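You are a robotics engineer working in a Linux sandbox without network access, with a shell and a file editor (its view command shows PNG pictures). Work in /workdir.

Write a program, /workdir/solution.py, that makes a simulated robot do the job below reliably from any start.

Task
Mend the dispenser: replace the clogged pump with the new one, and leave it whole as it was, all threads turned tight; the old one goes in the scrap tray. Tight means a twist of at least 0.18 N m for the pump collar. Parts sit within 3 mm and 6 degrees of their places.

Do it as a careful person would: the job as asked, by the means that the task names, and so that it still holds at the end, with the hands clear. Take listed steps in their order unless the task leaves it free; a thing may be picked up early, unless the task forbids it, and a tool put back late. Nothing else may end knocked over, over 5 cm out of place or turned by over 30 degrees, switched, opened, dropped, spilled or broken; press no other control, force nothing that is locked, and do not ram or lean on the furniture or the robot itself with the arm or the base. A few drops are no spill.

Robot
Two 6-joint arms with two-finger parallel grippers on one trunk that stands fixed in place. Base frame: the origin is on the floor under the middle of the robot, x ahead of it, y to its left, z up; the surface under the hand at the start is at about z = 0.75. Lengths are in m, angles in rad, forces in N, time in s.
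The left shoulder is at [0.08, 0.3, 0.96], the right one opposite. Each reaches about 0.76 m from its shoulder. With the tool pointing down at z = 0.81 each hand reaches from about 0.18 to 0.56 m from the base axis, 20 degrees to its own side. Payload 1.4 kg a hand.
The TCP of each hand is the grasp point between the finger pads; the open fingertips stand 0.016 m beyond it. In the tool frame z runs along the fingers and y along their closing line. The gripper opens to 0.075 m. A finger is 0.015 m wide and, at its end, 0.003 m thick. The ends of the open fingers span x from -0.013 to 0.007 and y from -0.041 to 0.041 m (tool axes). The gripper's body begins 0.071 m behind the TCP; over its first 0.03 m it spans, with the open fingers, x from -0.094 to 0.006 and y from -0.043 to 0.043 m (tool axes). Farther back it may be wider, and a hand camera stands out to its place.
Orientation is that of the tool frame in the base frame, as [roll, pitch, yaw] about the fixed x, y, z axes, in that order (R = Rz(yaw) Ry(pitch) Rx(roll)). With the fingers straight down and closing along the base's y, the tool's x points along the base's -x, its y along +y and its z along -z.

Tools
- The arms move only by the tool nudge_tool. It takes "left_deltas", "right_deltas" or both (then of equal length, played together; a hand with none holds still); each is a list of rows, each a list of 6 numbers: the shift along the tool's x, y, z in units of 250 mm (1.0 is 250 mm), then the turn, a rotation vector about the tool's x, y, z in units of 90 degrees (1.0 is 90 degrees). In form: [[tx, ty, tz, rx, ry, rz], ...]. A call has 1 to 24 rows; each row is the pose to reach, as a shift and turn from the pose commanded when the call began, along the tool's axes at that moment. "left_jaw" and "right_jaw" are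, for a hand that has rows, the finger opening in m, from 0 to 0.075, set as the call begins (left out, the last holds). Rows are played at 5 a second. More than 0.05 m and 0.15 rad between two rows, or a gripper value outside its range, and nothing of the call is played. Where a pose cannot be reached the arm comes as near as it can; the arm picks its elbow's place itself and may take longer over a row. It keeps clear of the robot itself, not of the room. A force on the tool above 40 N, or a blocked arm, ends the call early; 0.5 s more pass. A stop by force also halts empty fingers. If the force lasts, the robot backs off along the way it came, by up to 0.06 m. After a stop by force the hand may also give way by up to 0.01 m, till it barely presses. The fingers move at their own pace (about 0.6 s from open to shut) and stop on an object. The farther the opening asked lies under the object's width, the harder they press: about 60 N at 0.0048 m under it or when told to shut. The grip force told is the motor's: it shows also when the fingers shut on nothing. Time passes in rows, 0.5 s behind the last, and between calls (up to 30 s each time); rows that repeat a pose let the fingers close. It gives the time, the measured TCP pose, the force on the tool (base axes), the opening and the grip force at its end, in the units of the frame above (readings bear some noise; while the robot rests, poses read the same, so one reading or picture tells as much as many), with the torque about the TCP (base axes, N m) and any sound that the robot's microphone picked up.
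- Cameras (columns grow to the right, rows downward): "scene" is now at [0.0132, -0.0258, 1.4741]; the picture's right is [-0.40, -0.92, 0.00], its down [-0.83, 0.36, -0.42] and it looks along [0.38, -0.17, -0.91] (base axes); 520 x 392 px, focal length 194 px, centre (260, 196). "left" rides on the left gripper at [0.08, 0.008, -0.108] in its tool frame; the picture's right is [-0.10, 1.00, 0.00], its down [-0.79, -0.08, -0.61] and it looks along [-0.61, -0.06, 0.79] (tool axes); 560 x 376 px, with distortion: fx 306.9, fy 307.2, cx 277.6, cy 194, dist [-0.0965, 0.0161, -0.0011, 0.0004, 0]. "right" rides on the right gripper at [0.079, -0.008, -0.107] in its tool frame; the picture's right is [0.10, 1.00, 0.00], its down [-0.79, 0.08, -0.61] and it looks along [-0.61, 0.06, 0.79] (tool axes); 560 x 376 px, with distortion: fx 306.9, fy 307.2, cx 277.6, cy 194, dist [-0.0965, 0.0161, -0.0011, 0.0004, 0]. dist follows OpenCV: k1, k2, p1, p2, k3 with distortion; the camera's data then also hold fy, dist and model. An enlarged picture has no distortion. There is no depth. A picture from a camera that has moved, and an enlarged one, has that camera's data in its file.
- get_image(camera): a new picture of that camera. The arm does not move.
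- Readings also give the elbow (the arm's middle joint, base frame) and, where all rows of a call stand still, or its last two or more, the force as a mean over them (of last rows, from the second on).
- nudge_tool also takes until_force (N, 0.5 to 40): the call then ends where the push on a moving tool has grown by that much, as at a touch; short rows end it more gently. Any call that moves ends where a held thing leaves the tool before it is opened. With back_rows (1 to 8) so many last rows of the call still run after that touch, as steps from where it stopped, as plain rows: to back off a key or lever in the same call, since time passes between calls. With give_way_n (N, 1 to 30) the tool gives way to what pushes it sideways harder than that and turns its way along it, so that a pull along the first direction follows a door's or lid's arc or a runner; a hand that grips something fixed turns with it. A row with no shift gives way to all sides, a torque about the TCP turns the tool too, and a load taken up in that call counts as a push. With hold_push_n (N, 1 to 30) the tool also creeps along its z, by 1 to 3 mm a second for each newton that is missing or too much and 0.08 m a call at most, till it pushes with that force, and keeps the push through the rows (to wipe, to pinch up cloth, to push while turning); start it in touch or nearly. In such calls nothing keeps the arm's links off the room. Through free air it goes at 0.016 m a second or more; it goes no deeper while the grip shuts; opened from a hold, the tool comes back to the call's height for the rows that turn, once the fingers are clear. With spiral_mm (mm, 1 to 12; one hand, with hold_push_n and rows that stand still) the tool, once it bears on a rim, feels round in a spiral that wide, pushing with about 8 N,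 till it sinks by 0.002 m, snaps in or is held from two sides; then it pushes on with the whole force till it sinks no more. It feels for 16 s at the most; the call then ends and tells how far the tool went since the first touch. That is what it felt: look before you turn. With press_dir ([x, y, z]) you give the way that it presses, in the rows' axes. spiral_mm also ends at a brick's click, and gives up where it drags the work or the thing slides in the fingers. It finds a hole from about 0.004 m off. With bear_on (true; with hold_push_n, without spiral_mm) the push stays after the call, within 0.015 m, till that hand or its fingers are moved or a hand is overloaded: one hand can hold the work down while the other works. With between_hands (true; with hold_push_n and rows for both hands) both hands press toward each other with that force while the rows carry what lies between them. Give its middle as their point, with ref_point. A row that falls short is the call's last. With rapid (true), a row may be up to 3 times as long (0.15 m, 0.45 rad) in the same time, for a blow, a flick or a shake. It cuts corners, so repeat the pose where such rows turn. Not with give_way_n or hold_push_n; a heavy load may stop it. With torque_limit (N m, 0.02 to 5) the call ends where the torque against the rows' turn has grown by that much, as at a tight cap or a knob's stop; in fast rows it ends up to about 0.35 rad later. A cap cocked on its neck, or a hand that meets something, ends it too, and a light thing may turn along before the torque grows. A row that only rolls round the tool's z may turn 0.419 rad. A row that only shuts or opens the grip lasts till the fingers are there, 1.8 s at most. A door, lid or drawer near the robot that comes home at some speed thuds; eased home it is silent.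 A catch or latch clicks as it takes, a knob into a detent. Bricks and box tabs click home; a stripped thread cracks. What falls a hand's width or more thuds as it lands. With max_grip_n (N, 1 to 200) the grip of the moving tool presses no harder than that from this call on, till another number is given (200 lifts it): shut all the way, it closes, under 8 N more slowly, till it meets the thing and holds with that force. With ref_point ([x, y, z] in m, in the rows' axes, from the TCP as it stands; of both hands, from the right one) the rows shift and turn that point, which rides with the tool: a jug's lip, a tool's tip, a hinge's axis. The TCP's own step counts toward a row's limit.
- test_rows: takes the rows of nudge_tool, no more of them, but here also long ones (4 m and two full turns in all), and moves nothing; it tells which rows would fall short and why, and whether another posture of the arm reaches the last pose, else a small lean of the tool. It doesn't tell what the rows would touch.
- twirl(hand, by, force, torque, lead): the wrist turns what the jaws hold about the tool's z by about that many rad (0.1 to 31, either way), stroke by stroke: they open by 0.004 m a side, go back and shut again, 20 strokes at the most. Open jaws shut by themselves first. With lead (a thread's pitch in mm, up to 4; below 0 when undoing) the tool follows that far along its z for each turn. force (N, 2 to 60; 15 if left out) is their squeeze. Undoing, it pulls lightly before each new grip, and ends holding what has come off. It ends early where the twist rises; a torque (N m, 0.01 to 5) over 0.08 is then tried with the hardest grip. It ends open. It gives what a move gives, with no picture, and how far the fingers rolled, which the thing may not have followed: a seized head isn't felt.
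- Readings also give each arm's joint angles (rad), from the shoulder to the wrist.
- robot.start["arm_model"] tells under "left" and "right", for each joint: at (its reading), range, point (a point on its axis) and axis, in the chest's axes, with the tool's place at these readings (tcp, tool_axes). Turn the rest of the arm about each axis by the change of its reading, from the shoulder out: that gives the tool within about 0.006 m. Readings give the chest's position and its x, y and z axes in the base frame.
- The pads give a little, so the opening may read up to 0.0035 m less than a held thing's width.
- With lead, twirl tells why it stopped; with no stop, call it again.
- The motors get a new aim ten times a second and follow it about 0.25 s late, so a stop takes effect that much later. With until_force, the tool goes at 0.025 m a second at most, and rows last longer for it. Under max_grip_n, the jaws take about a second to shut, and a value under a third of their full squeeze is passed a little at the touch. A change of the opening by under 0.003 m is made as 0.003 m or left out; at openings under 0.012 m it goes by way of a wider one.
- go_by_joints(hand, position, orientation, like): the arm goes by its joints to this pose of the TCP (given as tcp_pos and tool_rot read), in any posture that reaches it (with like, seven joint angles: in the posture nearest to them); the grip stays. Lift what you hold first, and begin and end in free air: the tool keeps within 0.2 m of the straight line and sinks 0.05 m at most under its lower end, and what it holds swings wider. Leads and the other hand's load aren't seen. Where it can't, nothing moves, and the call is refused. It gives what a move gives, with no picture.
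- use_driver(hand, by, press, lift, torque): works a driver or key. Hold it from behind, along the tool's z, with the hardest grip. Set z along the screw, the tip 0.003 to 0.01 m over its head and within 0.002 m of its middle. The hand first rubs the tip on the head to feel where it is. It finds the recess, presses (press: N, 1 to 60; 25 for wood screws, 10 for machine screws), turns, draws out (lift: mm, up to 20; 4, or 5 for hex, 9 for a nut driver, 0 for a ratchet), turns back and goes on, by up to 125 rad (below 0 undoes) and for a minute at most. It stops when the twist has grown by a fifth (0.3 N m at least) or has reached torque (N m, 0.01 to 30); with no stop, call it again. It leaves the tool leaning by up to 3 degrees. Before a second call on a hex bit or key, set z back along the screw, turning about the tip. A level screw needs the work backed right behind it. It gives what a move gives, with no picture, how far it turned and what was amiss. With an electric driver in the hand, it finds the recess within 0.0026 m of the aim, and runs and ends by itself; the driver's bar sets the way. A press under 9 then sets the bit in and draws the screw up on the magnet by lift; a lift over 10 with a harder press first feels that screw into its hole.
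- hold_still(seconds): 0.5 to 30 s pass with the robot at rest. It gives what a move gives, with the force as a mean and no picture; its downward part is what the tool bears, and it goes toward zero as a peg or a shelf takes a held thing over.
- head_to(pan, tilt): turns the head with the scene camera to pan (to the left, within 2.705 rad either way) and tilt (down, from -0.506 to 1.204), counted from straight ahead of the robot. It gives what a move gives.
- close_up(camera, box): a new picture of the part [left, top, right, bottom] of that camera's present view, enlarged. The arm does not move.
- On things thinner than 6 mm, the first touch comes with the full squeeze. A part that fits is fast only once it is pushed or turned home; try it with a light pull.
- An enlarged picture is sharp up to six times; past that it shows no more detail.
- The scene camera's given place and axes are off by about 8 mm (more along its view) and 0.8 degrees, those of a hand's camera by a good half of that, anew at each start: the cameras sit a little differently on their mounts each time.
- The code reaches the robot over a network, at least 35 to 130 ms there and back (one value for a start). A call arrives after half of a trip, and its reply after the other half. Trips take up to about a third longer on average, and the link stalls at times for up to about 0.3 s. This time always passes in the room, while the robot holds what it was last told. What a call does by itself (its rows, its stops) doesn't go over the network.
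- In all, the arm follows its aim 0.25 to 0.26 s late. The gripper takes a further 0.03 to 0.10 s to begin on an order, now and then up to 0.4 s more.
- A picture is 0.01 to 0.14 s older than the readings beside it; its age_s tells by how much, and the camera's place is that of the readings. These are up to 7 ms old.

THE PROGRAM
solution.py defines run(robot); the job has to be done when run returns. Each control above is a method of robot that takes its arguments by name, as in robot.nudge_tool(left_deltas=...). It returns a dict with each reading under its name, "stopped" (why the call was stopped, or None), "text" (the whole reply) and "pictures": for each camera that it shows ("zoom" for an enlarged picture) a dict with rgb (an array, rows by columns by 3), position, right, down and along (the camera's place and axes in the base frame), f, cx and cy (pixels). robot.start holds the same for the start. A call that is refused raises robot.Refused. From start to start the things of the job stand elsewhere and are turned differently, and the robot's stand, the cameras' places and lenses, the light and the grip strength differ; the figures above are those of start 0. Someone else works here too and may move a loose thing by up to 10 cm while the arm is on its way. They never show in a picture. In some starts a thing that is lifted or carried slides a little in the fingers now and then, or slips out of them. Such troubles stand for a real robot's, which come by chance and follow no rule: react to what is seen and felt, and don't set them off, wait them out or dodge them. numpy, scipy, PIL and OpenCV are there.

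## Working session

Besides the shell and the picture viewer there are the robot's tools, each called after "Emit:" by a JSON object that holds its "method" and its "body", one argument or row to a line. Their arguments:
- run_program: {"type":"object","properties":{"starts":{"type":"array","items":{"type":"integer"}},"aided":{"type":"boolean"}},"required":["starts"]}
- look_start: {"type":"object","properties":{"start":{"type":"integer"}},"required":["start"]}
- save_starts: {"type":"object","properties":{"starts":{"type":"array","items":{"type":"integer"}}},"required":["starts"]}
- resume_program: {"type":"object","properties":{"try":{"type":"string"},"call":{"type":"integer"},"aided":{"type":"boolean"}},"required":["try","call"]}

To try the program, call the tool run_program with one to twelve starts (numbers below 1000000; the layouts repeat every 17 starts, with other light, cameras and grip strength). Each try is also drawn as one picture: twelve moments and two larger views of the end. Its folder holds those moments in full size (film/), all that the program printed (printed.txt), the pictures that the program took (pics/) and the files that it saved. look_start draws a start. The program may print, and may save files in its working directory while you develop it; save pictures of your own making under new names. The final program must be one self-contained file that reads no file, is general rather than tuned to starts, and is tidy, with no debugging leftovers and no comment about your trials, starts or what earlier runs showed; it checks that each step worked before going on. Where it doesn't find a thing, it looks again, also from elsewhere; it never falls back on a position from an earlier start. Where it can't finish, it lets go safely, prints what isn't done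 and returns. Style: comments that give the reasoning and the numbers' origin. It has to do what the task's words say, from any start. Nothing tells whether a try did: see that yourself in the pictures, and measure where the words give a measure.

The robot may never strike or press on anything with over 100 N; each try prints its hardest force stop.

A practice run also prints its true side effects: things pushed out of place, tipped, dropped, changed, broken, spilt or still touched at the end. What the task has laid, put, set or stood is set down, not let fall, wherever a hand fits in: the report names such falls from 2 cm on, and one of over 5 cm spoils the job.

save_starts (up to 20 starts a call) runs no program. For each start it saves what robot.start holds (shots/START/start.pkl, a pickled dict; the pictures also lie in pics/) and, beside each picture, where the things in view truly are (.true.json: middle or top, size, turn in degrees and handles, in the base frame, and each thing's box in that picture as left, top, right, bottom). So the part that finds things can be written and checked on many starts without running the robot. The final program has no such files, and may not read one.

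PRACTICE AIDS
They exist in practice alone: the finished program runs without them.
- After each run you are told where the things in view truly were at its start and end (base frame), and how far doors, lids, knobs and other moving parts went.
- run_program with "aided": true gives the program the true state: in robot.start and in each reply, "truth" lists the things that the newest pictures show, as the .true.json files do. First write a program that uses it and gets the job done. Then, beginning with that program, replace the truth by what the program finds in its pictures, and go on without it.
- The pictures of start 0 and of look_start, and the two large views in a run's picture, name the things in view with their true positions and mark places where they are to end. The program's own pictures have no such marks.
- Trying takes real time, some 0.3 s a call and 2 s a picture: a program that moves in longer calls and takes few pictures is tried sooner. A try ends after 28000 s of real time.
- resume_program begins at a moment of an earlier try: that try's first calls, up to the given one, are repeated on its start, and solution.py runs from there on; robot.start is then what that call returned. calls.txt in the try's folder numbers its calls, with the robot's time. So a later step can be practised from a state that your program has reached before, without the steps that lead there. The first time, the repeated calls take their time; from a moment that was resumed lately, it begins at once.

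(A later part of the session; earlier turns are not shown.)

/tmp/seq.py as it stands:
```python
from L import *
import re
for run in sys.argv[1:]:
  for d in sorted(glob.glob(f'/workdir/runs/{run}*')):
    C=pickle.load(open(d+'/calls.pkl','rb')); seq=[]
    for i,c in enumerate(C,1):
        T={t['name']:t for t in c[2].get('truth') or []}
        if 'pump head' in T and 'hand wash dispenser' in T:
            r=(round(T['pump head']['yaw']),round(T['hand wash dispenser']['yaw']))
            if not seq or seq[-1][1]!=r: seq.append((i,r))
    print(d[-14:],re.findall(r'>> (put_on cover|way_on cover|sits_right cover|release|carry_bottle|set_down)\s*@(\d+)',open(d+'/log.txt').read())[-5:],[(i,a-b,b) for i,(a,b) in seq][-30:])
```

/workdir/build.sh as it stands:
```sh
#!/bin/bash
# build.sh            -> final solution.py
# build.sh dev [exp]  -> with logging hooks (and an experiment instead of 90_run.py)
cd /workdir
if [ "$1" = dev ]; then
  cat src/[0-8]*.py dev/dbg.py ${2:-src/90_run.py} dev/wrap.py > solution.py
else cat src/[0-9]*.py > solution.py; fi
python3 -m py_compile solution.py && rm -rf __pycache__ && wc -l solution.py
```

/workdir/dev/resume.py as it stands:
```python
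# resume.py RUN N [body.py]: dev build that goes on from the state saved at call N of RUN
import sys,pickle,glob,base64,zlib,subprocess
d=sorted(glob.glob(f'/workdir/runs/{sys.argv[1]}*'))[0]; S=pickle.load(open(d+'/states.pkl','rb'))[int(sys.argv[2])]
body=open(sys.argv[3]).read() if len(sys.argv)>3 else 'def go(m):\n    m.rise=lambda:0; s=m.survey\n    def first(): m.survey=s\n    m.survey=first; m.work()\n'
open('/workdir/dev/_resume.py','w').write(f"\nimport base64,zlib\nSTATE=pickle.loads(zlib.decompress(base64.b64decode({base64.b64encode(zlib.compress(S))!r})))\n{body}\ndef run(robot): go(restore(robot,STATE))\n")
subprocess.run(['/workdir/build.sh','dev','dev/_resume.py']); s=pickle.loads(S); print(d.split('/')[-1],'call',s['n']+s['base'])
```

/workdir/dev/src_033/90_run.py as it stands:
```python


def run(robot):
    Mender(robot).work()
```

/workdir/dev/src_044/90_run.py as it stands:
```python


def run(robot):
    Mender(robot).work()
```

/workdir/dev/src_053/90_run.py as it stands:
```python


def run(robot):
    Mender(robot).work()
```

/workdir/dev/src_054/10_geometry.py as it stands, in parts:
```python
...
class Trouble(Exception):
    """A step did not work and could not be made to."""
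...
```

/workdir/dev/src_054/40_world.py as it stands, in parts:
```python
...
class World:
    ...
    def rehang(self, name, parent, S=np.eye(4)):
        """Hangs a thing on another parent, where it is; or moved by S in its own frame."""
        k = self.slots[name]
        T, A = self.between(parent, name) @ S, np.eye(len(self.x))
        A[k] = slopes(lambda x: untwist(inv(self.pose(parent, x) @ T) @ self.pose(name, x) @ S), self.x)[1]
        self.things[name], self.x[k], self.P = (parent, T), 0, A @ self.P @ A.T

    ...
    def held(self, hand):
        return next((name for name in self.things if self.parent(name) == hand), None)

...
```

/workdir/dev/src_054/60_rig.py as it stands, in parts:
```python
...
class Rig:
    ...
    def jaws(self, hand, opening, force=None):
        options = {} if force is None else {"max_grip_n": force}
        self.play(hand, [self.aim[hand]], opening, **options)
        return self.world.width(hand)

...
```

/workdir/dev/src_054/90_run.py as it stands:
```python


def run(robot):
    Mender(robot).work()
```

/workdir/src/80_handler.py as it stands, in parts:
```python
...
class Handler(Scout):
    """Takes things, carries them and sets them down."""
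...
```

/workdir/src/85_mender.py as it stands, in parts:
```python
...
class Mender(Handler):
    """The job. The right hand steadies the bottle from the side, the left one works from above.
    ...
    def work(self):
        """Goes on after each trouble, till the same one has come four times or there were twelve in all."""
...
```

```bash
cd /workdir; cat > /tmp/body.py <<'EOF'
def go(m):
    bring=Handler.bring; done=[]
    def b(self,hand,T,pace=0.03):
        bring(self,hand,T,pace)
        if not done and self.world.held(hand)=='bottle':
            done.append(1); self.jaws(hand,.075); w=self.world
            w.rehang('bottle',None); self.astray.add('bottle'); self.fallen.add('bottle'); raise Trouble('slipped (injected)')
    Handler.bring=b
    Mender.rise=lambda s:0; sv=Mender.survey
    def first(s): Mender.survey=sv
    Mender.survey=first; m.work()
EOF
python3 dev/resume.py 059_start116 676 /tmp/body.py
```

```text
2482 solution.py
059_start116 call 676
```

Emit:
{"method": "resume_program", "body": {
  "try": "059_start116",
  "call": 676,
  "aided": true
}}

```text
start 116: the program ran to its end; ended at 1180 s after 284 calls; force stops 0; side effects: none; picture: runs/060_start116/film.png
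truly, at the start (base frame, m): hand wash dispenser middle [0.451, 0.198, 0.81], turned -114.0 degrees; new pump middle [0.425, 0.348, 0.826], turned -80.0 degrees; pump head middle [0.447, 0.2, 0.904], turned -114.0 degrees; pump collar middle [0.451, 0.198, 0.867], turned -114.0 degrees; dust cover middle [0.451, 0.198, 0.884], turned -114.0 degrees; disp scrap top [0.33, -0.266, 0.754], turned -120.0 degrees; scrap tray middle [0.33, -0.266, 0.759], turned -120.0 degrees; green spares tray middle [0.425, 0.348, 0.793], turned -80.0 degrees; crumpled wet wipe middle [0.594, -0.176, 0.762], its own corners [[0.528, -0.137, 0.778], [0.56, -0.213, 0.753], [0.63, -0.23, 0.77], [0.619, -0.133, 0.753]], 54% lying open; fresh wet wipe middle [0.64, -0.291, 0.76], its own corners [[0.564, -0.272, 0.76], [0.565, -0.31, 0.76], [0.715, -0.31, 0.76], [0.714, -0.272, 0.76]], 65% lying open; pack of wet wipes middle [0.64, -0.292, 0.759]; plastic basket middle [0.673, -0.243, 0.788], turned -90.0 degrees; leaflet middle [0.611, 0.161, 0.883], turned -90.0 degrees; dish cloth middle [0.543, -0.592, 0.751], its own corners [[0.448, -0.493, 0.751], [0.443, -0.681, 0.751], [0.631, -0.688, 0.751], [0.637, -0.5, 0.751]], 100% lying open; folded wet wipe middle [0.708, -0.17, 0.755], its own corners [[0.675, -0.132, 0.753], [0.674, -0.132, 0.753], [0.675, -0.133, 0.754], [0.676, -0.132, 0.754]], 27% lying open
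truly, at the end (base frame, m): hand wash dispenser middle [0.456, 0.207, 0.81], turned -114.0 degrees; new pump middle [0.455, 0.208, 0.839], turned -94.0 degrees; pump head middle [0.452, 0.21, 0.904], turned -112.0 degrees; pump collar middle [0.456, 0.207, 0.867], turned -103.0 degrees; dust cover middle [0.456, 0.207, 0.884], turned -174.0 degrees; clogged pump middle [0.328, -0.27, 0.764], turned 164.0 degrees; disp scrap top [0.33, -0.266, 0.754], turned -120.0 degrees; green spares tray middle [0.424, 0.348, 0.793], turned -80.0 degrees; scrap tray middle [0.33, -0.266, 0.759], turned -120.0 degrees; dish cloth middle [0.543, -0.592, 0.751], its own corners [[0.448, -0.493, 0.751], [0.443, -0.681, 0.751], [0.631, -0.688, 0.751], [0.637, -0.5, 0.751]], 100% lying open
truly, parts that move: spray bottle trigger turns from 0 (shut) to 20 (open) degrees: -0 at the start, -0 to -0 on the way, -0 at the end; foot talc flip lid turns from 0 (shut) to 150 (open) degrees: -0 at the start, -0 to -0 on the way, -0 at the end
slipped (injected); looking again
the dispenser is mended
```

```bash
cd /workdir; grep -E '>>|!!|heard' runs/060_start116/log.txt | cut -c1-170 | head -50; python3 /tmp/seq.py 060 2>&1 | tail -3 | cut -c1-900
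```

```text
>> carry_bottle  @2 t846
>> set_down left @18 t866
>> withdraw  @21 t870
!! TROUBLE slipped (injected) [('carry_home', 1890), ('carry_bottle', 1875), ('set_down', 1644), ('b', 2470)]
>> survey  @27 t878
>> locate right bottle @36 t886
>> take_off cover @41 t896
>> steady  @41 t896
>> carry_bottle  @41 t896
>> set_down left @56 t918
 #110 t986 nudge l 1x[-4.7, -1.6, -6.1, 0.6, -1.2, -0.1]  p [377.3, 157.5, 936.3] F [0.0, 0.1, 2.0] Mz 0.06 w 52.8 g 26 heard: pop
>> park left @112 t989
>> set_down left @112 t989
>> aim_nozzle  @126 t1006
>> find_nozzle  @126 t1006
>> find_nozzle  @144 t1026
>> find_nozzle  @161 t1040
>> find_nozzle  @183 t1060
>> put_on cover @185 t1060
>> fetch cover @185 t1060
>> way_on cover @199 t1076
 #230 t1107 nudge l 1x[6.9, -0.0, 8.0, 0.0, 1.8, -0.0]  p [374.7, 158.7, 913.5] F [-0.2, -0.2, 20.1] Mz 0.01 w 52.8 g 27 heard: snap
>> sits_right cover @234 t1113
>> release  @239 t1120
>> carry_bottle  @245 t1133
>> set_down left @258 t1151
  File "/tmp/seq.py", line 1, in <module>
    from L import *
ModuleNotFoundError: No module named 'L'
```

```bash
cd /workdir; ./build.sh dev; cp -r src dev/src_061
```

```text
2470 solution.py
```

Emit:
{"method": "run_program", "body": {
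  "starts": [117,118,119,120,121,122,123,124,125,126]
}}

```text
start 117: the program ran to its end; ended at 911 s after 744 calls; force stops 0; side effects: none; picture: runs/061_start117/film.png
truly, at the start (base frame, m): hand wash dispenser middle [0.394, 0.18, 0.81], turned -31.0 degrees; new pump middle [0.465, 0.445, 0.826], turned -74.0 degrees; pump head middle [0.392, 0.176, 0.904], turned -31.0 degrees; pump collar middle [0.394, 0.18, 0.867], turned -31.0 degrees; dust cover middle [0.394, 0.18, 0.884], turned -31.0 degrees; clogged pump middle [0.394, 0.18, 0.839], turned -31.0 degrees; disp scrap top [0.43, -0.233, 0.754], turned -79.0 degrees; scrap tray middle [0.43, -0.233, 0.759], turned -79.0 degrees; green spares tray middle [0.465, 0.445, 0.793], turned -74.0 degrees; leaflet middle [0.68, 0.179, 0.883], turned -86.0 degrees; fresh wet wipe middle [0.69, -0.241, 0.76], its own corners [[0.614, -0.222, 0.76], [0.615, -0.26, 0.76], [0.765, -0.26, 0.76], [0.764, -0.222, 0.76]], 65% lying open; pack of wet wipes middle [0.69, -0.242, 0.759]; crumpled wet wipe middle [0.644, -0.126, 0.762], its own corners [[0.578, -0.087, 0.778], [0.61, -0.163, 0.753], [0.68, -0.18, 0.77], [0.669, -0.083, 0.753]], 54% lying open; dish cloth middle [0.593, -0.542, 0.751], its own corners [[0.498, -0.443, 0.751], [0.493, -0.631, 0.751], [0.681, -0.638, 0.751], [0.687, -0.45, 0.751]], 100% lying open; plastic basket middle [0.723, -0.193, 0.788], turned -90.0 degrees; folded wet wipe middle [0.758, -0.12, 0.755], its own corners [[0.725, -0.082, 0.753], [0.724, -0.082, 0.753], [0.725, -0.083, 0.754], [0.726, -0.082, 0.754]], 27% lying open
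truly, at the end (base frame, m): hand wash dispenser middle [0.395, 0.184, 0.81], turned -32.0 degrees; new pump middle [0.395, 0.183, 0.839], turned -92.0 degrees; pump head middle [0.392, 0.18, 0.904], turned -31.0 degrees; pump collar middle [0.395, 0.184, 0.867], turned -48.0 degrees; dust cover middle [0.395, 0.184, 0.884], turned -62.0 degrees; clogged pump middle [0.426, -0.234, 0.764], turned -11.0 degrees; disp scrap top [0.43, -0.233, 0.754], turned -79.0 degrees; green spares tray middle [0.465, 0.444, 0.793], turned -74.0 degrees; scrap tray middle [0.43, -0.233, 0.759], turned -79.0 degrees; dish cloth middle [0.593, -0.542, 0.751], its own corners [[0.498, -0.443, 0.751], [0.493, -0.631, 0.751], [0.681, -0.638, 0.751], [0.687, -0.45, 0.751]], 100% lying open
truly, parts that move: spray bottle trigger turns from 0 (shut) to 20 (open) degrees: -0 at the start, -0 to -0 on the way, -0 at the end
the dispenser is mended

start 118: the program ran to its end; ended at 1151 s after 877 calls; force stops 0; side effects: none; picture: runs/061_start118/film.png
truly, at the start (base frame, m): hand wash dispenser middle [0.364, 0.158, 0.81], turned -74.0 degrees; new pump middle [0.429, 0.296, 0.826], turned -56.0 degrees; pump head middle [0.36, 0.157, 0.904], turned -74.0 degrees; pump collar middle [0.364, 0.158, 0.867], turned -74.0 degrees; dust cover middle [0.364, 0.158, 0.884], turned -74.0 degrees; disp scrap top [0.381, -0.265, 0.754], turned -72.0 degrees; green spares tray middle [0.429, 0.296, 0.793], turned -56.0 degrees; scrap tray middle [0.381, -0.265, 0.759], turned -72.0 degrees; crumpled wet wipe middle [0.594, -0.276, 0.762], its own corners [[0.528, -0.237, 0.778], [0.56, -0.313, 0.753], [0.63, -0.33, 0.77], [0.619, -0.233, 0.753]],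 54% lying open; fresh wet wipe middle [0.64, -0.391, 0.76], its own corners [[0.564, -0.372, 0.76], [0.565, -0.41, 0.76], [0.715, -0.41, 0.76], [0.714, -0.372, 0.76]], 65% lying open; pack of wet wipes middle [0.64, -0.392, 0.759]; leaflet middle [0.624, 0.113, 0.883], turned -90.0 degrees; plastic basket middle [0.673, -0.343, 0.788], turned -90.0 degrees; folded wet wipe middle [0.708, -0.27, 0.755], its own corners [[0.675, -0.232, 0.753], [0.674, -0.232, 0.753], [0.675, -0.233, 0.754], [0.676, -0.232, 0.754]], 27% lying open; dish cloth middle [0.543, -0.692, 0.751], its own corners [[0.448, -0.593, 0.751], [0.443, -0.781, 0.751], [0.631, -0.788, 0.751], [0.637, -0.6, 0.751]], 100% lying open
truly, at the end (base frame, m): hand wash dispenser middle [0.37, 0.157, 0.81], turned -72.0 degrees; new pump middle [0.37, 0.158, 0.839], turned -92.0 degrees; pump head middle [0.366, 0.157, 0.904], turned -73.0 degrees; pump collar middle [0.37, 0.157, 0.867], turned -14.0 degrees; dust cover middle [0.37, 0.157, 0.884], turned -145.0 degrees; clogged pump middle [0.38, -0.269, 0.764], turned -1.0 degrees; disp scrap top [0.381, -0.265, 0.754], turned -72.0 degrees; scrap tray middle [0.381, -0.265, 0.759], turned -72.0 degrees; green spares tray middle [0.428, 0.296, 0.793], turned -56.0 degrees; crumpled wet wipe middle [0.594, -0.276, 0.762], its own corners [[0.528, -0.237, 0.778], [0.56, -0.313, 0.753], [0.63, -0.33, 0.77], [0.619, -0.233, 0.753]], 54% lying open; fresh wet wipe middle [0.64, -0.391, 0.76], its own corners [[0.564, -0.372, 0.76], [0.565, -0.41, 0.76], [0.715, -0.41, 0.76], [0.714, -0.372, 0.76]], 65% lying open; pack of wet wipes middle [0.64, -0.392, 0.759]
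the head's nozzle is not to be seen; looking again
the dispenser is mended

start 119: the program ran to its end; ended at 970 s after 752 calls; force stops 0; side effects: none; picture: runs/061_start119/film.png
truly, at the start (base frame, m): hand wash dispenser middle [0.384, -0.127, 0.81], turned -57.0 degrees; new pump middle [0.422, 0.195, 0.826], turned -82.0 degrees; pump head middle [0.38, -0.129, 0.904], turned -57.0 degrees; pump collar middle [0.384, -0.127, 0.867], turned -57.0 degrees; dust cover middle [0.384, -0.127, 0.884], turned -57.0 degrees; disp scrap top [0.345, -0.354, 0.754], turned -127.0 degrees; scrap tray middle [0.345, -0.354, 0.759], turned -127.0 degrees; green spares tray middle [0.422, 0.195, 0.793], turned -82.0 degrees; crumpled wet wipe middle [0.594, -0.326, 0.762], its own corners [[0.528, -0.287, 0.778], [0.56, -0.363, 0.753], [0.63, -0.38, 0.77], [0.619, -0.283, 0.753]], 54% lying open; pack of wet wipes middle [0.64, -0.442, 0.759]; plastic basket middle [0.673, -0.393, 0.788], turned -90.0 degrees; folded wet wipe middle [0.708, -0.32, 0.755], its own corners [[0.675, -0.282, 0.753], [0.674, -0.282, 0.753], [0.675, -0.283, 0.754], [0.676, -0.282, 0.754]], 27% lying open; leaflet middle [0.634, -0.027, 0.883], turned -85.0 degrees
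truly, at the end (base frame, m): hand wash dispenser middle [0.383, -0.127, 0.81], turned -59.0 degrees; new pump middle [0.383, -0.128, 0.839], turned -100.0 degrees; pump head middle [0.379, -0.131, 0.904], turned -61.0 degrees; pump collar middle [0.383, -0.127, 0.867], turned -23.0 degrees; dust cover middle [0.383, -0.127, 0.884], turned -93.0 degrees; clogged pump middle [0.347, -0.361, 0.764], turned -43.0 degrees; disp scrap top [0.344, -0.354, 0.754], turned -127.0 degrees; scrap tray middle [0.344, -0.354, 0.759], turned -127.0 degrees; green spares tray middle [0.421, 0.194, 0.793], turned -82.0 degrees; crumpled wet wipe middle [0.594, -0.326, 0.762], its own corners [[0.528, -0.287, 0.778], [0.56, -0.363, 0.753], [0.63, -0.38, 0.77], [0.619, -0.283, 0.753]], 54% lying open
the dispenser is mended

start 120: the program ran to its end; ended at 920 s after 706 calls; force stops 0; side effects: none; picture: runs/061_start120/film.png
truly, at the start (base frame, m): hand wash dispenser middle [0.407, 0.029, 0.81], turned -51.0 degrees; new pump middle [0.49, 0.33, 0.826], turned -56.0 degrees; pump head middle [0.404, 0.027, 0.904], turned -51.0 degrees; pump collar middle [0.407, 0.029, 0.867], turned -51.0 degrees; dust cover middle [0.407, 0.029, 0.884], turned -51.0 degrees; disp scrap top [0.433, -0.36, 0.754], turned -69.0 degrees; scrap tray middle [0.433, -0.36, 0.759], turned -69.0 degrees; green spares tray middle [0.49, 0.33, 0.793], turned -56.0 degrees; crumpled wet wipe middle [0.694, -0.226, 0.762], its own corners [[0.628, -0.187, 0.778], [0.66, -0.263, 0.753], [0.73, -0.28, 0.77], [0.719, -0.183, 0.753]], 54% lying open; fresh wet wipe middle [0.74, -0.341, 0.76], its own corners [[0.664, -0.322, 0.76], [0.665, -0.36, 0.76], [0.815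, -0.36, 0.76], [0.814, -0.322, 0.76]], 65% lying open; pack of wet wipes middle [0.74, -0.342, 0.759]; plastic basket middle [0.773, -0.293, 0.788], turned -90.0 degrees; leaflet middle [0.75, 0.085, 0.883], turned -85.0 degrees; folded wet wipe middle [0.808, -0.22, 0.755], its own corners [[0.775, -0.182, 0.753], [0.774, -0.182, 0.753], [0.775, -0.183, 0.754], [0.776, -0.182, 0.754]], 27% lying open; dish cloth middle [0.643, -0.642, 0.751], its own corners [[0.548, -0.543, 0.751], [0.543, -0.731, 0.751], [0.731, -0.738, 0.751], [0.737, -0.55, 0.751]], 100% lying open
truly, at the end (base frame, m): hand wash dispenser middle [0.406, 0.04, 0.81], turned -50.0 degrees; new pump middle [0.406, 0.039, 0.839], turned -172.0 degrees; pump head middle [0.402, 0.037, 0.904], turned -52.0 degrees; pump collar middle [0.406, 0.04, 0.867], turned -9.0 degrees; dust cover middle [0.406, 0.04, 0.884], turned -71.0 degrees; clogged pump middle [0.434, -0.365, 0.764], turned 1.0 degrees; disp scrap top [0.433, -0.36, 0.754], turned -69.0 degrees; scrap tray middle [0.433, -0.36, 0.759], turned -69.0 degrees; green spares tray middle [0.49, 0.33, 0.793], turned -56.0 degrees
the dispenser is mended

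start 121: the program ran to its end; ended at 967 s after 791 calls; force stops 0; side effects: none; picture: runs/061_start121/film.png
truly, at the start (base frame, m): hand wash dispenser middle [0.459, 0.171, 0.81], turned -164.0 degrees; new pump middle [0.447, 0.327, 0.826], turned -67.0 degrees; pump head middle [0.458, 0.175, 0.904], turned -164.0 degrees; pump collar middle [0.459, 0.171, 0.867], turned -164.0 degrees; dust cover middle [0.459, 0.171, 0.884], turned -164.0 degrees; clogged pump middle [0.459, 0.171, 0.839], turned -164.0 degrees; disp scrap top [0.367, -0.294, 0.754], turned -105.0 degrees; green spares tray middle [0.446, 0.327, 0.793], turned -67.0 degrees; scrap tray middle [0.367, -0.294, 0.759], turned -105.0 degrees; crumpled wet wipe middle [0.644, -0.226, 0.762], its own corners [[0.578, -0.187, 0.778], [0.61, -0.263, 0.753], [0.68, -0.28, 0.77], [0.669, -0.183, 0.753]], 54% lying open; fresh wet wipe middle [0.69, -0.341, 0.76], its own corners [[0.614, -0.322, 0.76], [0.615, -0.36, 0.76], [0.765, -0.36, 0.76], [0.764, -0.322, 0.76]], 65% lying open; pack of wet wipes middle [0.69, -0.342, 0.759]; plastic basket middle [0.723, -0.293, 0.788], turned -90.0 degrees; leaflet middle [0.719, 0.16, 0.883], turned -90.0 degrees; folded wet wipe middle [0.758, -0.22, 0.755], its own corners [[0.725, -0.182, 0.753], [0.724, -0.182, 0.753], [0.725, -0.183, 0.754], [0.726, -0.182, 0.754]], 27% lying open; dish cloth middle [0.593, -0.642, 0.751], its own corners [[0.498, -0.543, 0.751], [0.493, -0.731, 0.751], [0.681, -0.738, 0.751], [0.687, -0.55, 0.751]], 100% lying open
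truly, at the end (base frame, m): hand wash dispenser middle [0.47, 0.175, 0.81], turned -163.0 degrees; new pump middle [0.469, 0.175, 0.839], turned -112.0 degrees; pump head middle [0.469, 0.179, 0.904], turned -161.0 degrees; pump collar middle [0.47, 0.175, 0.867], turned -152.0 degrees; dust cover middle [0.47, 0.175, 0.884], turned -175.0 degrees; clogged pump middle [0.362, -0.296, 0.764], turned 171.0 degrees; disp scrap top [0.367, -0.295, 0.754], turned -105.0 degrees; scrap tray middle [0.367, -0.295, 0.759], turned -105.0 degrees; green spares tray middle [0.446, 0.327, 0.793], turned -67.0 degrees
the collar is not where it was; looking again
the dispenser is mended

start 122: the program ran to its end; ended at 1172 s after 927 calls; force stops 0; side effects: none; picture: runs/061_start122/film.png
truly, at the start (base frame, m): hand wash dispenser middle [0.434, -0.132, 0.81], turned -73.0 degrees; new pump middle [0.547, 0.206, 0.826], turned -64.0 degrees; pump head middle [0.43, -0.133, 0.904], turned -73.0 degrees; pump collar middle [0.434, -0.132, 0.867], turned -73.0 degrees; dust cover middle [0.434, -0.132, 0.884], turned -73.0 degrees; clogged pump middle [0.434, -0.132, 0.839], turned -73.0 degrees; disp scrap top [0.478, -0.396, 0.754], turned -74.0 degrees; scrap tray middle [0.478, -0.396, 0.759], turned -74.0 degrees; green spares tray middle [0.547, 0.206, 0.793], turned -64.0 degrees; crumpled wet wipe middle [0.694, -0.326, 0.762], its own corners [[0.628, -0.287, 0.778], [0.66, -0.363, 0.753], [0.73, -0.38, 0.77], [0.719, -0.283, 0.753]], 54% lying open; pack of wet wipes middle [0.74, -0.442, 0.759]; plastic basket middle [0.773, -0.393, 0.788], turned -90.0 degrees; folded wet wipe middle [0.808, -0.32, 0.755], its own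 corners [[0.775, -0.282, 0.753], [0.774, -0.282, 0.753], [0.775, -0.283, 0.754], [0.776, -0.282, 0.754]], 27% lying open; leaflet middle [0.754, 0.03, 0.883], turned -93.0 degrees
truly, at the end (base frame, m): hand wash dispenser middle [0.46, -0.102, 0.81], turned -69.0 degrees; new pump middle [0.46, -0.101, 0.839], turned -146.0 degrees; pump head middle [0.456, -0.103, 0.904], turned -70.0 degrees; pump collar middle [0.46, -0.102, 0.867], turned -143.0 degrees; dust cover middle [0.46, -0.102, 0.884], turned -93.0 degrees; clogged pump middle [0.48, -0.394, 0.764], turned 173.0 degrees; disp scrap top [0.478, -0.396, 0.754], turned -74.0 degrees; scrap tray middle [0.478, -0.396, 0.759], turned -74.0 degrees; green spares tray middle [0.547, 0.206, 0.793], turned -64.0 degrees
the jaws read 0 mm on the bottle; looking again
the head is not where it was; looking again
the head's nozzle is not to be seen; looking again
the dispenser is mended

start 123: the program ran to its end; ended at 907 s after 735 calls; force stops 0; side effects: none; picture: runs/061_start123/film.png
truly, at the start (base frame, m): hand wash dispenser middle [0.5, 0.136, 0.81], turned -47.0 degrees; pump head middle [0.496, 0.133, 0.904], turned -47.0 degrees; pump collar middle [0.5, 0.136, 0.867], turned -47.0 degrees; dust cover middle [0.5, 0.136, 0.884], turned -47.0 degrees; clogged pump middle [0.5, 0.136, 0.839], turned -47.0 degrees; disp scrap top [0.452, -0.176, 0.754], turned -101.0 degrees; green spares tray middle [0.508, 0.401, 0.793], turned -125.0 degrees; scrap tray middle [0.452, -0.176, 0.759], turned -101.0 degrees; leaflet middle [0.724, 0.231, 0.883], turned -88.0 degrees; crumpled wet wipe middle [0.694, -0.176, 0.762], its own corners [[0.628, -0.137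, 0.778], [0.66, -0.213, 0.753], [0.73, -0.23, 0.77], [0.719, -0.133, 0.753]], 54% lying open; fresh wet wipe middle [0.74, -0.291, 0.76], its own corners [[0.664, -0.272, 0.76], [0.665, -0.31, 0.76], [0.815, -0.31, 0.76], [0.814, -0.272, 0.76]], 65% lying open; pack of wet wipes middle [0.74, -0.292, 0.759]; plastic basket middle [0.773, -0.243, 0.788], turned -90.0 degrees; dish cloth middle [0.643, -0.592, 0.751], its own corners [[0.548, -0.493, 0.751], [0.543, -0.681, 0.751], [0.731, -0.688, 0.751], [0.737, -0.5, 0.751]], 100% lying open
truly, at the end (base frame, m): hand wash dispenser middle [0.501, 0.125, 0.81], turned -50.0 degrees; new pump middle [0.5, 0.125, 0.839], turned 123.0 degrees; pump head middle [0.497, 0.123, 0.904], turned -48.0 degrees; pump collar middle [0.501, 0.125, 0.867], turned -71.0 degrees; dust cover middle [0.501, 0.125, 0.884], turned -68.0 degrees; clogged pump middle [0.446, -0.178, 0.764], turned 11.0 degrees; disp scrap top [0.452, -0.176, 0.754], turned -101.0 degrees; green spares tray middle [0.508, 0.4, 0.793], turned -125.0 degrees; scrap tray middle [0.452, -0.176, 0.759], turned -101.0 degrees
truly, parts that move: foot talc flip lid turns from 0 (shut) to 150 (open) degrees: -0 at the start, -0 to -0 on the way, -0 at the end
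the dispenser is mended

start 124: the program ran to its end; ended at 956 s after 698 calls; force stops 0; side effects: none; picture: runs/061_start124/film.png
truly, at the start (base frame, m): hand wash dispenser middle [0.435, 0.193, 0.81], turned -123.0 degrees; new pump middle [0.483, 0.355, 0.826], turned -76.0 degrees; pump head middle [0.432, 0.195, 0.904], turned -123.0 degrees; pump collar middle [0.435, 0.193, 0.867], turned -123.0 degrees; dust cover middle [0.435, 0.193, 0.884], turned -123.0 degrees; clogged pump middle [0.435, 0.193, 0.839], turned -123.0 degrees; disp scrap top [0.457, -0.265, 0.754], turned -91.0 degrees; green spares tray middle [0.483, 0.354, 0.793], turned -76.0 degrees; scrap tray middle [0.457, -0.265, 0.759], turned -91.0 degrees; crumpled wet wipe middle [0.644, -0.226, 0.762], its own corners [[0.578, -0.187, 0.778], [0.61, -0.263, 0.753], [0.68, -0.28, 0.77], [0.669, -0.183, 0.753]], 54% lying open; fresh wet wipe middle [0.69, -0.341, 0.76], its own corners [[0.614, -0.322, 0.76], [0.615, -0.36, 0.76], [0.765, -0.36, 0.76], [0.764, -0.322, 0.76]], 65% lying open; pack of wet wipes middle [0.69, -0.342, 0.759]; leaflet middle [0.693, 0.123, 0.883], turned -87.0 degrees; plastic basket middle [0.723, -0.293, 0.788], turned -90.0 degrees; folded wet wipe middle [0.758, -0.22, 0.755], its own corners [[0.725, -0.182, 0.753], [0.724, -0.182, 0.753], [0.725, -0.183, 0.754], [0.726, -0.182, 0.754]], 27% lying open; dish cloth middle [0.593, -0.642, 0.751], its own corners [[0.498, -0.543, 0.751], [0.493, -0.731, 0.751], [0.681, -0.738, 0.751], [0.687, -0.55, 0.751]], 100% lying open
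truly, at the end (base frame, m): hand wash dispenser middle [0.374, 0.16, 0.81], turned -144.0 degrees; pump head middle [0.422, 0.222, 0.761], turned -93.0 degrees; pump collar middle [0.374, 0.16, 0.867], turned -164.0 degrees; dust cover middle [0.343, 0.396, 0.789], turned -126.0 degrees; clogged pump middle [0.453, -0.265, 0.764], turned -174.0 degrees; disp scrap top [0.457, -0.265, 0.754], turned -91.0 degrees; green spares tray middle [0.482, 0.354, 0.793], turned -76.0 degrees; scrap tray middle [0.457, -0.265, 0.759], turned -91.0 degrees
the head is not where it was; looking again
the head is not to be seen; looking again
the head is not to be seen; looking again
the head is not to be seen; looking again
the head is not to be seen; looking again
not done: the head is not fitted; the cover is not fitted; the dispenser is not back in its place

start 125: the program ran to its end; ended at 950 s after 753 calls; force stops 0; side effects: none; picture: runs/061_start125/film.png
truly, at the start (base frame, m): hand wash dispenser middle [0.408, 0.053, 0.81], turned -99.0 degrees; new pump middle [0.451, 0.292, 0.826], turned -67.0 degrees; pump head middle [0.404, 0.054, 0.904], turned -99.0 degrees; pump collar middle [0.408, 0.053, 0.867], turned -99.0 degrees; dust cover middle [0.408, 0.053, 0.884], turned -99.0 degrees; disp scrap top [0.37, -0.369, 0.754], turned -59.0 degrees; green spares tray middle [0.451, 0.292, 0.793], turned -67.0 degrees; scrap tray middle [0.37, -0.369, 0.759], turned -59.0 degrees; crumpled wet wipe middle [0.644, -0.276, 0.762], its own corners [[0.578, -0.237, 0.778], [0.61, -0.313, 0.753], [0.68, -0.33, 0.77], [0.669, -0.233, 0.753]], 54% lying open; pack of wet wipes middle [0.69, -0.392, 0.759]; leaflet middle [0.678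, 0.12, 0.883], turned -93.0 degrees; plastic basket middle [0.723, -0.343, 0.788], turned -90.0 degrees; folded wet wipe middle [0.758, -0.27, 0.755], its own corners [[0.725, -0.232, 0.753], [0.724, -0.232, 0.753], [0.725, -0.233, 0.754], [0.726, -0.232, 0.754]], 27% lying open
truly, at the end (base frame, m): hand wash dispenser middle [0.414, 0.049, 0.81], turned -98.0 degrees; new pump middle [0.415, 0.049, 0.839], turned -142.0 degrees; pump head middle [0.411, 0.05, 0.904], turned -98.0 degrees; pump collar middle [0.414, 0.049, 0.867], turned -146.0 degrees; dust cover middle [0.414, 0.049, 0.884], turned -136.0 degrees; clogged pump middle [0.374, -0.366, 0.764], turned -157.0 degrees; disp scrap top [0.369, -0.369, 0.754], turned -59.0 degrees; scrap tray middle [0.369, -0.369, 0.759], turned -59.0 degrees; green spares tray middle [0.451, 0.292, 0.793], turned -67.0 degrees
the dispenser is mended

start 126: the program ran to its end; ended at 873 s after 621 calls; force stops 0; side effects: none; picture: runs/061_start126/film.png
truly, at the start (base frame, m): hand wash dispenser middle [0.3, 0.167, 0.81], turned -66.0 degrees; new pump middle [0.397, 0.393, 0.826], turned -59.0 degrees; pump head middle [0.296, 0.165, 0.904], turned -66.0 degrees; pump collar middle [0.3, 0.167, 0.867], turned -66.0 degrees; dust cover middle [0.3, 0.167, 0.884], turned -66.0 degrees; disp scrap top [0.347, -0.179, 0.754], turned -85.0 degrees; green spares tray middle [0.397, 0.393, 0.793], turned -59.0 degrees; scrap tray middle [0.347, -0.179, 0.759], turned -85.0 degrees; leaflet middle [0.648, 0.222, 0.883], turned -92.0 degrees; crumpled wet wipe middle [0.594, -0.176, 0.762], its own corners [[0.528, -0.137, 0.778], [0.56, -0.213, 0.753], [0.63, -0.23,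 0.77], [0.619, -0.133, 0.753]], 54% lying open; fresh wet wipe middle [0.64, -0.291, 0.76], its own corners [[0.564, -0.272, 0.76], [0.565, -0.31, 0.76], [0.715, -0.31, 0.76], [0.714, -0.272, 0.76]], 65% lying open; pack of wet wipes middle [0.64, -0.292, 0.759]; plastic basket middle [0.673, -0.243, 0.788], turned -90.0 degrees; dish cloth middle [0.543, -0.592, 0.751], its own corners [[0.448, -0.493, 0.751], [0.443, -0.681, 0.751], [0.631, -0.688, 0.751], [0.637, -0.5, 0.751]], 100% lying open; folded wet wipe middle [0.708, -0.17, 0.755], its own corners [[0.675, -0.132, 0.753], [0.674, -0.132, 0.753], [0.675, -0.133, 0.754], [0.676, -0.132, 0.754]], 27% lying open; elbow rub bottle middle [0.801, 0.171, 0.815], turned -94.0 degrees
truly, at the end (base frame, m): hand wash dispenser middle [0.405, 0.056, 0.779], turned 4.0 degrees; new pump middle [0.397, 0.393, 0.826], turned -59.0 degrees; pump head middle [0.414, 0.275, 0.761], turned -56.0 degrees; pump collar middle [0.297, 0.283, 0.76], turned 41.0 degrees; dust cover middle [0.262, 0.459, 0.789], turned -15.0 degrees; clogged pump middle [0.437, -0.079, 0.76], turned 17.0 degrees; disp scrap top [0.347, -0.179, 0.754], turned -85.0 degrees; green spares tray middle [0.397, 0.393, 0.793], turned -59.0 degrees; scrap tray middle [0.347, -0.179, 0.759], turned -85.0 degrees; dish cloth middle [0.543, -0.592, 0.751], its own corners [[0.448, -0.493, 0.751], [0.443, -0.681, 0.751], [0.631, -0.688, 0.751], [0.637, -0.5, 0.751]], 100% lying open
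truly, parts that move: spray bottle trigger turns from 0 (shut) to 20 (open) degrees: -0 at the start, -0 to -0 on the way, -0 at the end; hand lotion flip lid turns from 0 (shut) to 150 (open) degrees: -0 at the start, -0 to -0 on the way, -0 at the end; foot talc flip lid turns from 0 (shut) to 150 (open) degrees: -0 at the start, -0 to -0 on the way, -0 at the end
the left hand was stopped: stopped in row 24 (left hand): the held thing left the tool; the commanded pose is now the measured one; looking again
the left hand was stopped: stopped in row 11 (left hand): the held thing left the tool; the commanded pose is now the measured one; looking again
the right hand was stopped: stopped in row 10 (right hand): the held thing left the tool; the commanded pose is now the measured one; looking again
the bottle is not to be seen; looking again
there is no place where both hands can work on the bottle; looking again
the bottle is not where it was; looking again
the bottle is not where it was; looking again
the bottle is not where it was; looking again
the bottle is not where it was; looking again
not done: the new pump is not fitted; the collar is not fitted; the head is not fitted; the cover is not fitted; the old pump was not seen in the scrap tray; the dispenser is not back in its place
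```

```bash
cd /workdir; grep -E '>>|!!|heard|stopped|    =' runs/061_start126/log.txt | cut -c1-260 | head -70
```

```text
>> survey  @2 t3
>> locate scene scrap @7 t9
    = scrap est [355.0, -144.2, 750.0] yaw 95 tilt 0.0
>> locate scene spares @10 t9
    = spares est [389.1, 431.3, 750.0] yaw 33 tilt 0.0
>> locate scene bottle @13 t9
    = bottle est [296.7, 199.6, 750.0] yaw 27 tilt 0.0
    = bottle est [300.2, 187.5, 750.0] yaw 26 tilt 0.0
    = spares est [394.1, 411.5, 750.0] yaw 32 tilt 0.0
    = scrap est [354.1, -159.9, 750.0] yaw 95 tilt 0.0
>> take_off cover @19 t28
>> steady  @19 t28
>> carry_bottle  @19 t28
>> set_down right @41 t64
    = bottle est [389.4, 191.3, 750.0] yaw 20 tilt 0.0
    = bottle est [387.5, 188.9, 750.0] yaw 21 tilt 0.0
 #101 t130 nudge l 2x[-6.4, 0.8, -7.3, 0.1, -1.4, -0.0]  p [394.6, 186.1, 921.2] F [2.1, -1.1, -0.4] Mz -0.04 w 52.4 g 26 heard: pop
    = cover est [394.3, 186.2, 928.4] yaw 21 tilt 0.2
>> park left @104 t134
>> set_down left @104 t134
>> take_off head @119 t154
>> find_nozzle  @119 t154
    = head est [394.9, 185.5, 893.0] yaw -71 tilt 0.0
    = bottle est [394.8, 185.5, 750.0] yaw 21 tilt 0.0
    = head est [393.3, 186.1, 918.7] yaw -70 tilt 0.5
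>> park left @135 t171
>> set_down left @135 t171
>> take_off collar @149 t192
>> unscrew  @149 t192
 #246 t350 nudge l 24x[-1.5, -3.4, -2.3, -0.7, -0.2, -154.7]  p [398.1, 200.9, 884.5] F [1.6, -0.6, 0.6] Mz 0.04 w 0.0 g 32 stopped in row 24 (left hand): the held thing left the tool; the commanded pose is now the measured one
>> withdraw  @246 t350
!! TROUBLE the left hand was stopped: stopped in row 24 (left hand): the held thing left the tool; the commanded pose is now the measured one [('strip', 1723), ('take_off', 1975), ('unscrew', 2133), ('round_collar', 2101), ('move', 1189), ('play', 1169)]
>> survey  @259 t373
    = bottle est [397.3, 176.6, 750.0] yaw 22 tilt 0.0
    = spares est [392.8, 404.9, 750.0] yaw 32 tilt 0.0
    = scrap est [356.9, -170.3, 750.0] yaw 96 tilt 0.0
>> take_off collar @269 t375
>> steady  @269 t375
    = bottle est [394.2, 174.7, 750.0] yaw 21 tilt 0.0
>> unscrew  @288 t406
 #306 t426 nudge l 24x[0.4, -4.4, -0.9, 1.4, 2.3, -150.7]  p [419.9, 180.3, 887.5] F [-3.3, 1.3, -0.1] Mz -0.03 w 0.0 g 43 stopped in row 11 (left hand): the held thing left the tool; the commanded pose is now the measured one
>> withdraw  @306 t426
!! TROUBLE the left hand was stopped: stopped in row 11 (left hand): the held thing left the tool; the commanded pose is now the measured one [('strip', 1723), ('take_off', 1975), ('unscrew', 2133), ('round_collar', 2101), ('move', 1189), ('play', 1169)]
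>> survey  @319 t449
    = bottle est [392.9, 177.3, 749.9] yaw 22 tilt 0.0
    = spares est [393.1, 402.9, 750.0] yaw 32 tilt 0.0
    = scrap est [354.9, -172.1, 750.0] yaw 96 tilt 0.0
>> take_off collar @329 t451
>> steady  @329 t451
    = bottle est [392.3, 175.8, 750.0] yaw 22 tilt 0.0
>> unscrew  @349 t483
    = collar est [393.6, 161.6, 921.5] yaw 22 tilt 2.9
>> park left @371 t510
>> set_down left @371 t510
>> scrap_old_pump  @388 t542
>> release  @389 t546
>> fetch old pump @393 t552
 #411 t575 nudge r 16x[263.6, -39.8, -212.4, -13.2, 83.0, -24.8]  p [363.7, -25.5, 892.7] F [0.4, -0.4, 0.9] Mz 0.03 w 0.0 g 13 heard: thud | stopped in row 10 (right hand): the held thing left the tool; the commanded pose is now the measured one
>> withdraw  @411 t575
!! TROUBLE the right hand was stopped: stopped in row 10 (right hand): the held thing left the tool; the commanded pose is now the measured one [('scrap_old_pump', 2069), ('bring', 1622), ('travel', 1223), ('move', 1189), ('play', 1169)]
>> survey  @417 t584
>> locate right bottle @430 t592
    = bottle est [394.4, 172.9, -1000.0] yaw 22 tilt 0.0
>> locate right bottle @433 t595
    = bottle est [394.4, 172.9, -1000.0] yaw 22 tilt 0.0
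>> locate right bottle @437 t600
    = bottle est [394.4, 172.9, -1000.0] yaw 22 tilt 0.0
>> locate scene bottle @443 t610
    = bottle est [394.4, 172.9, -1000.0] yaw 22 tilt 0.0
>> withdraw  @446 t610
```

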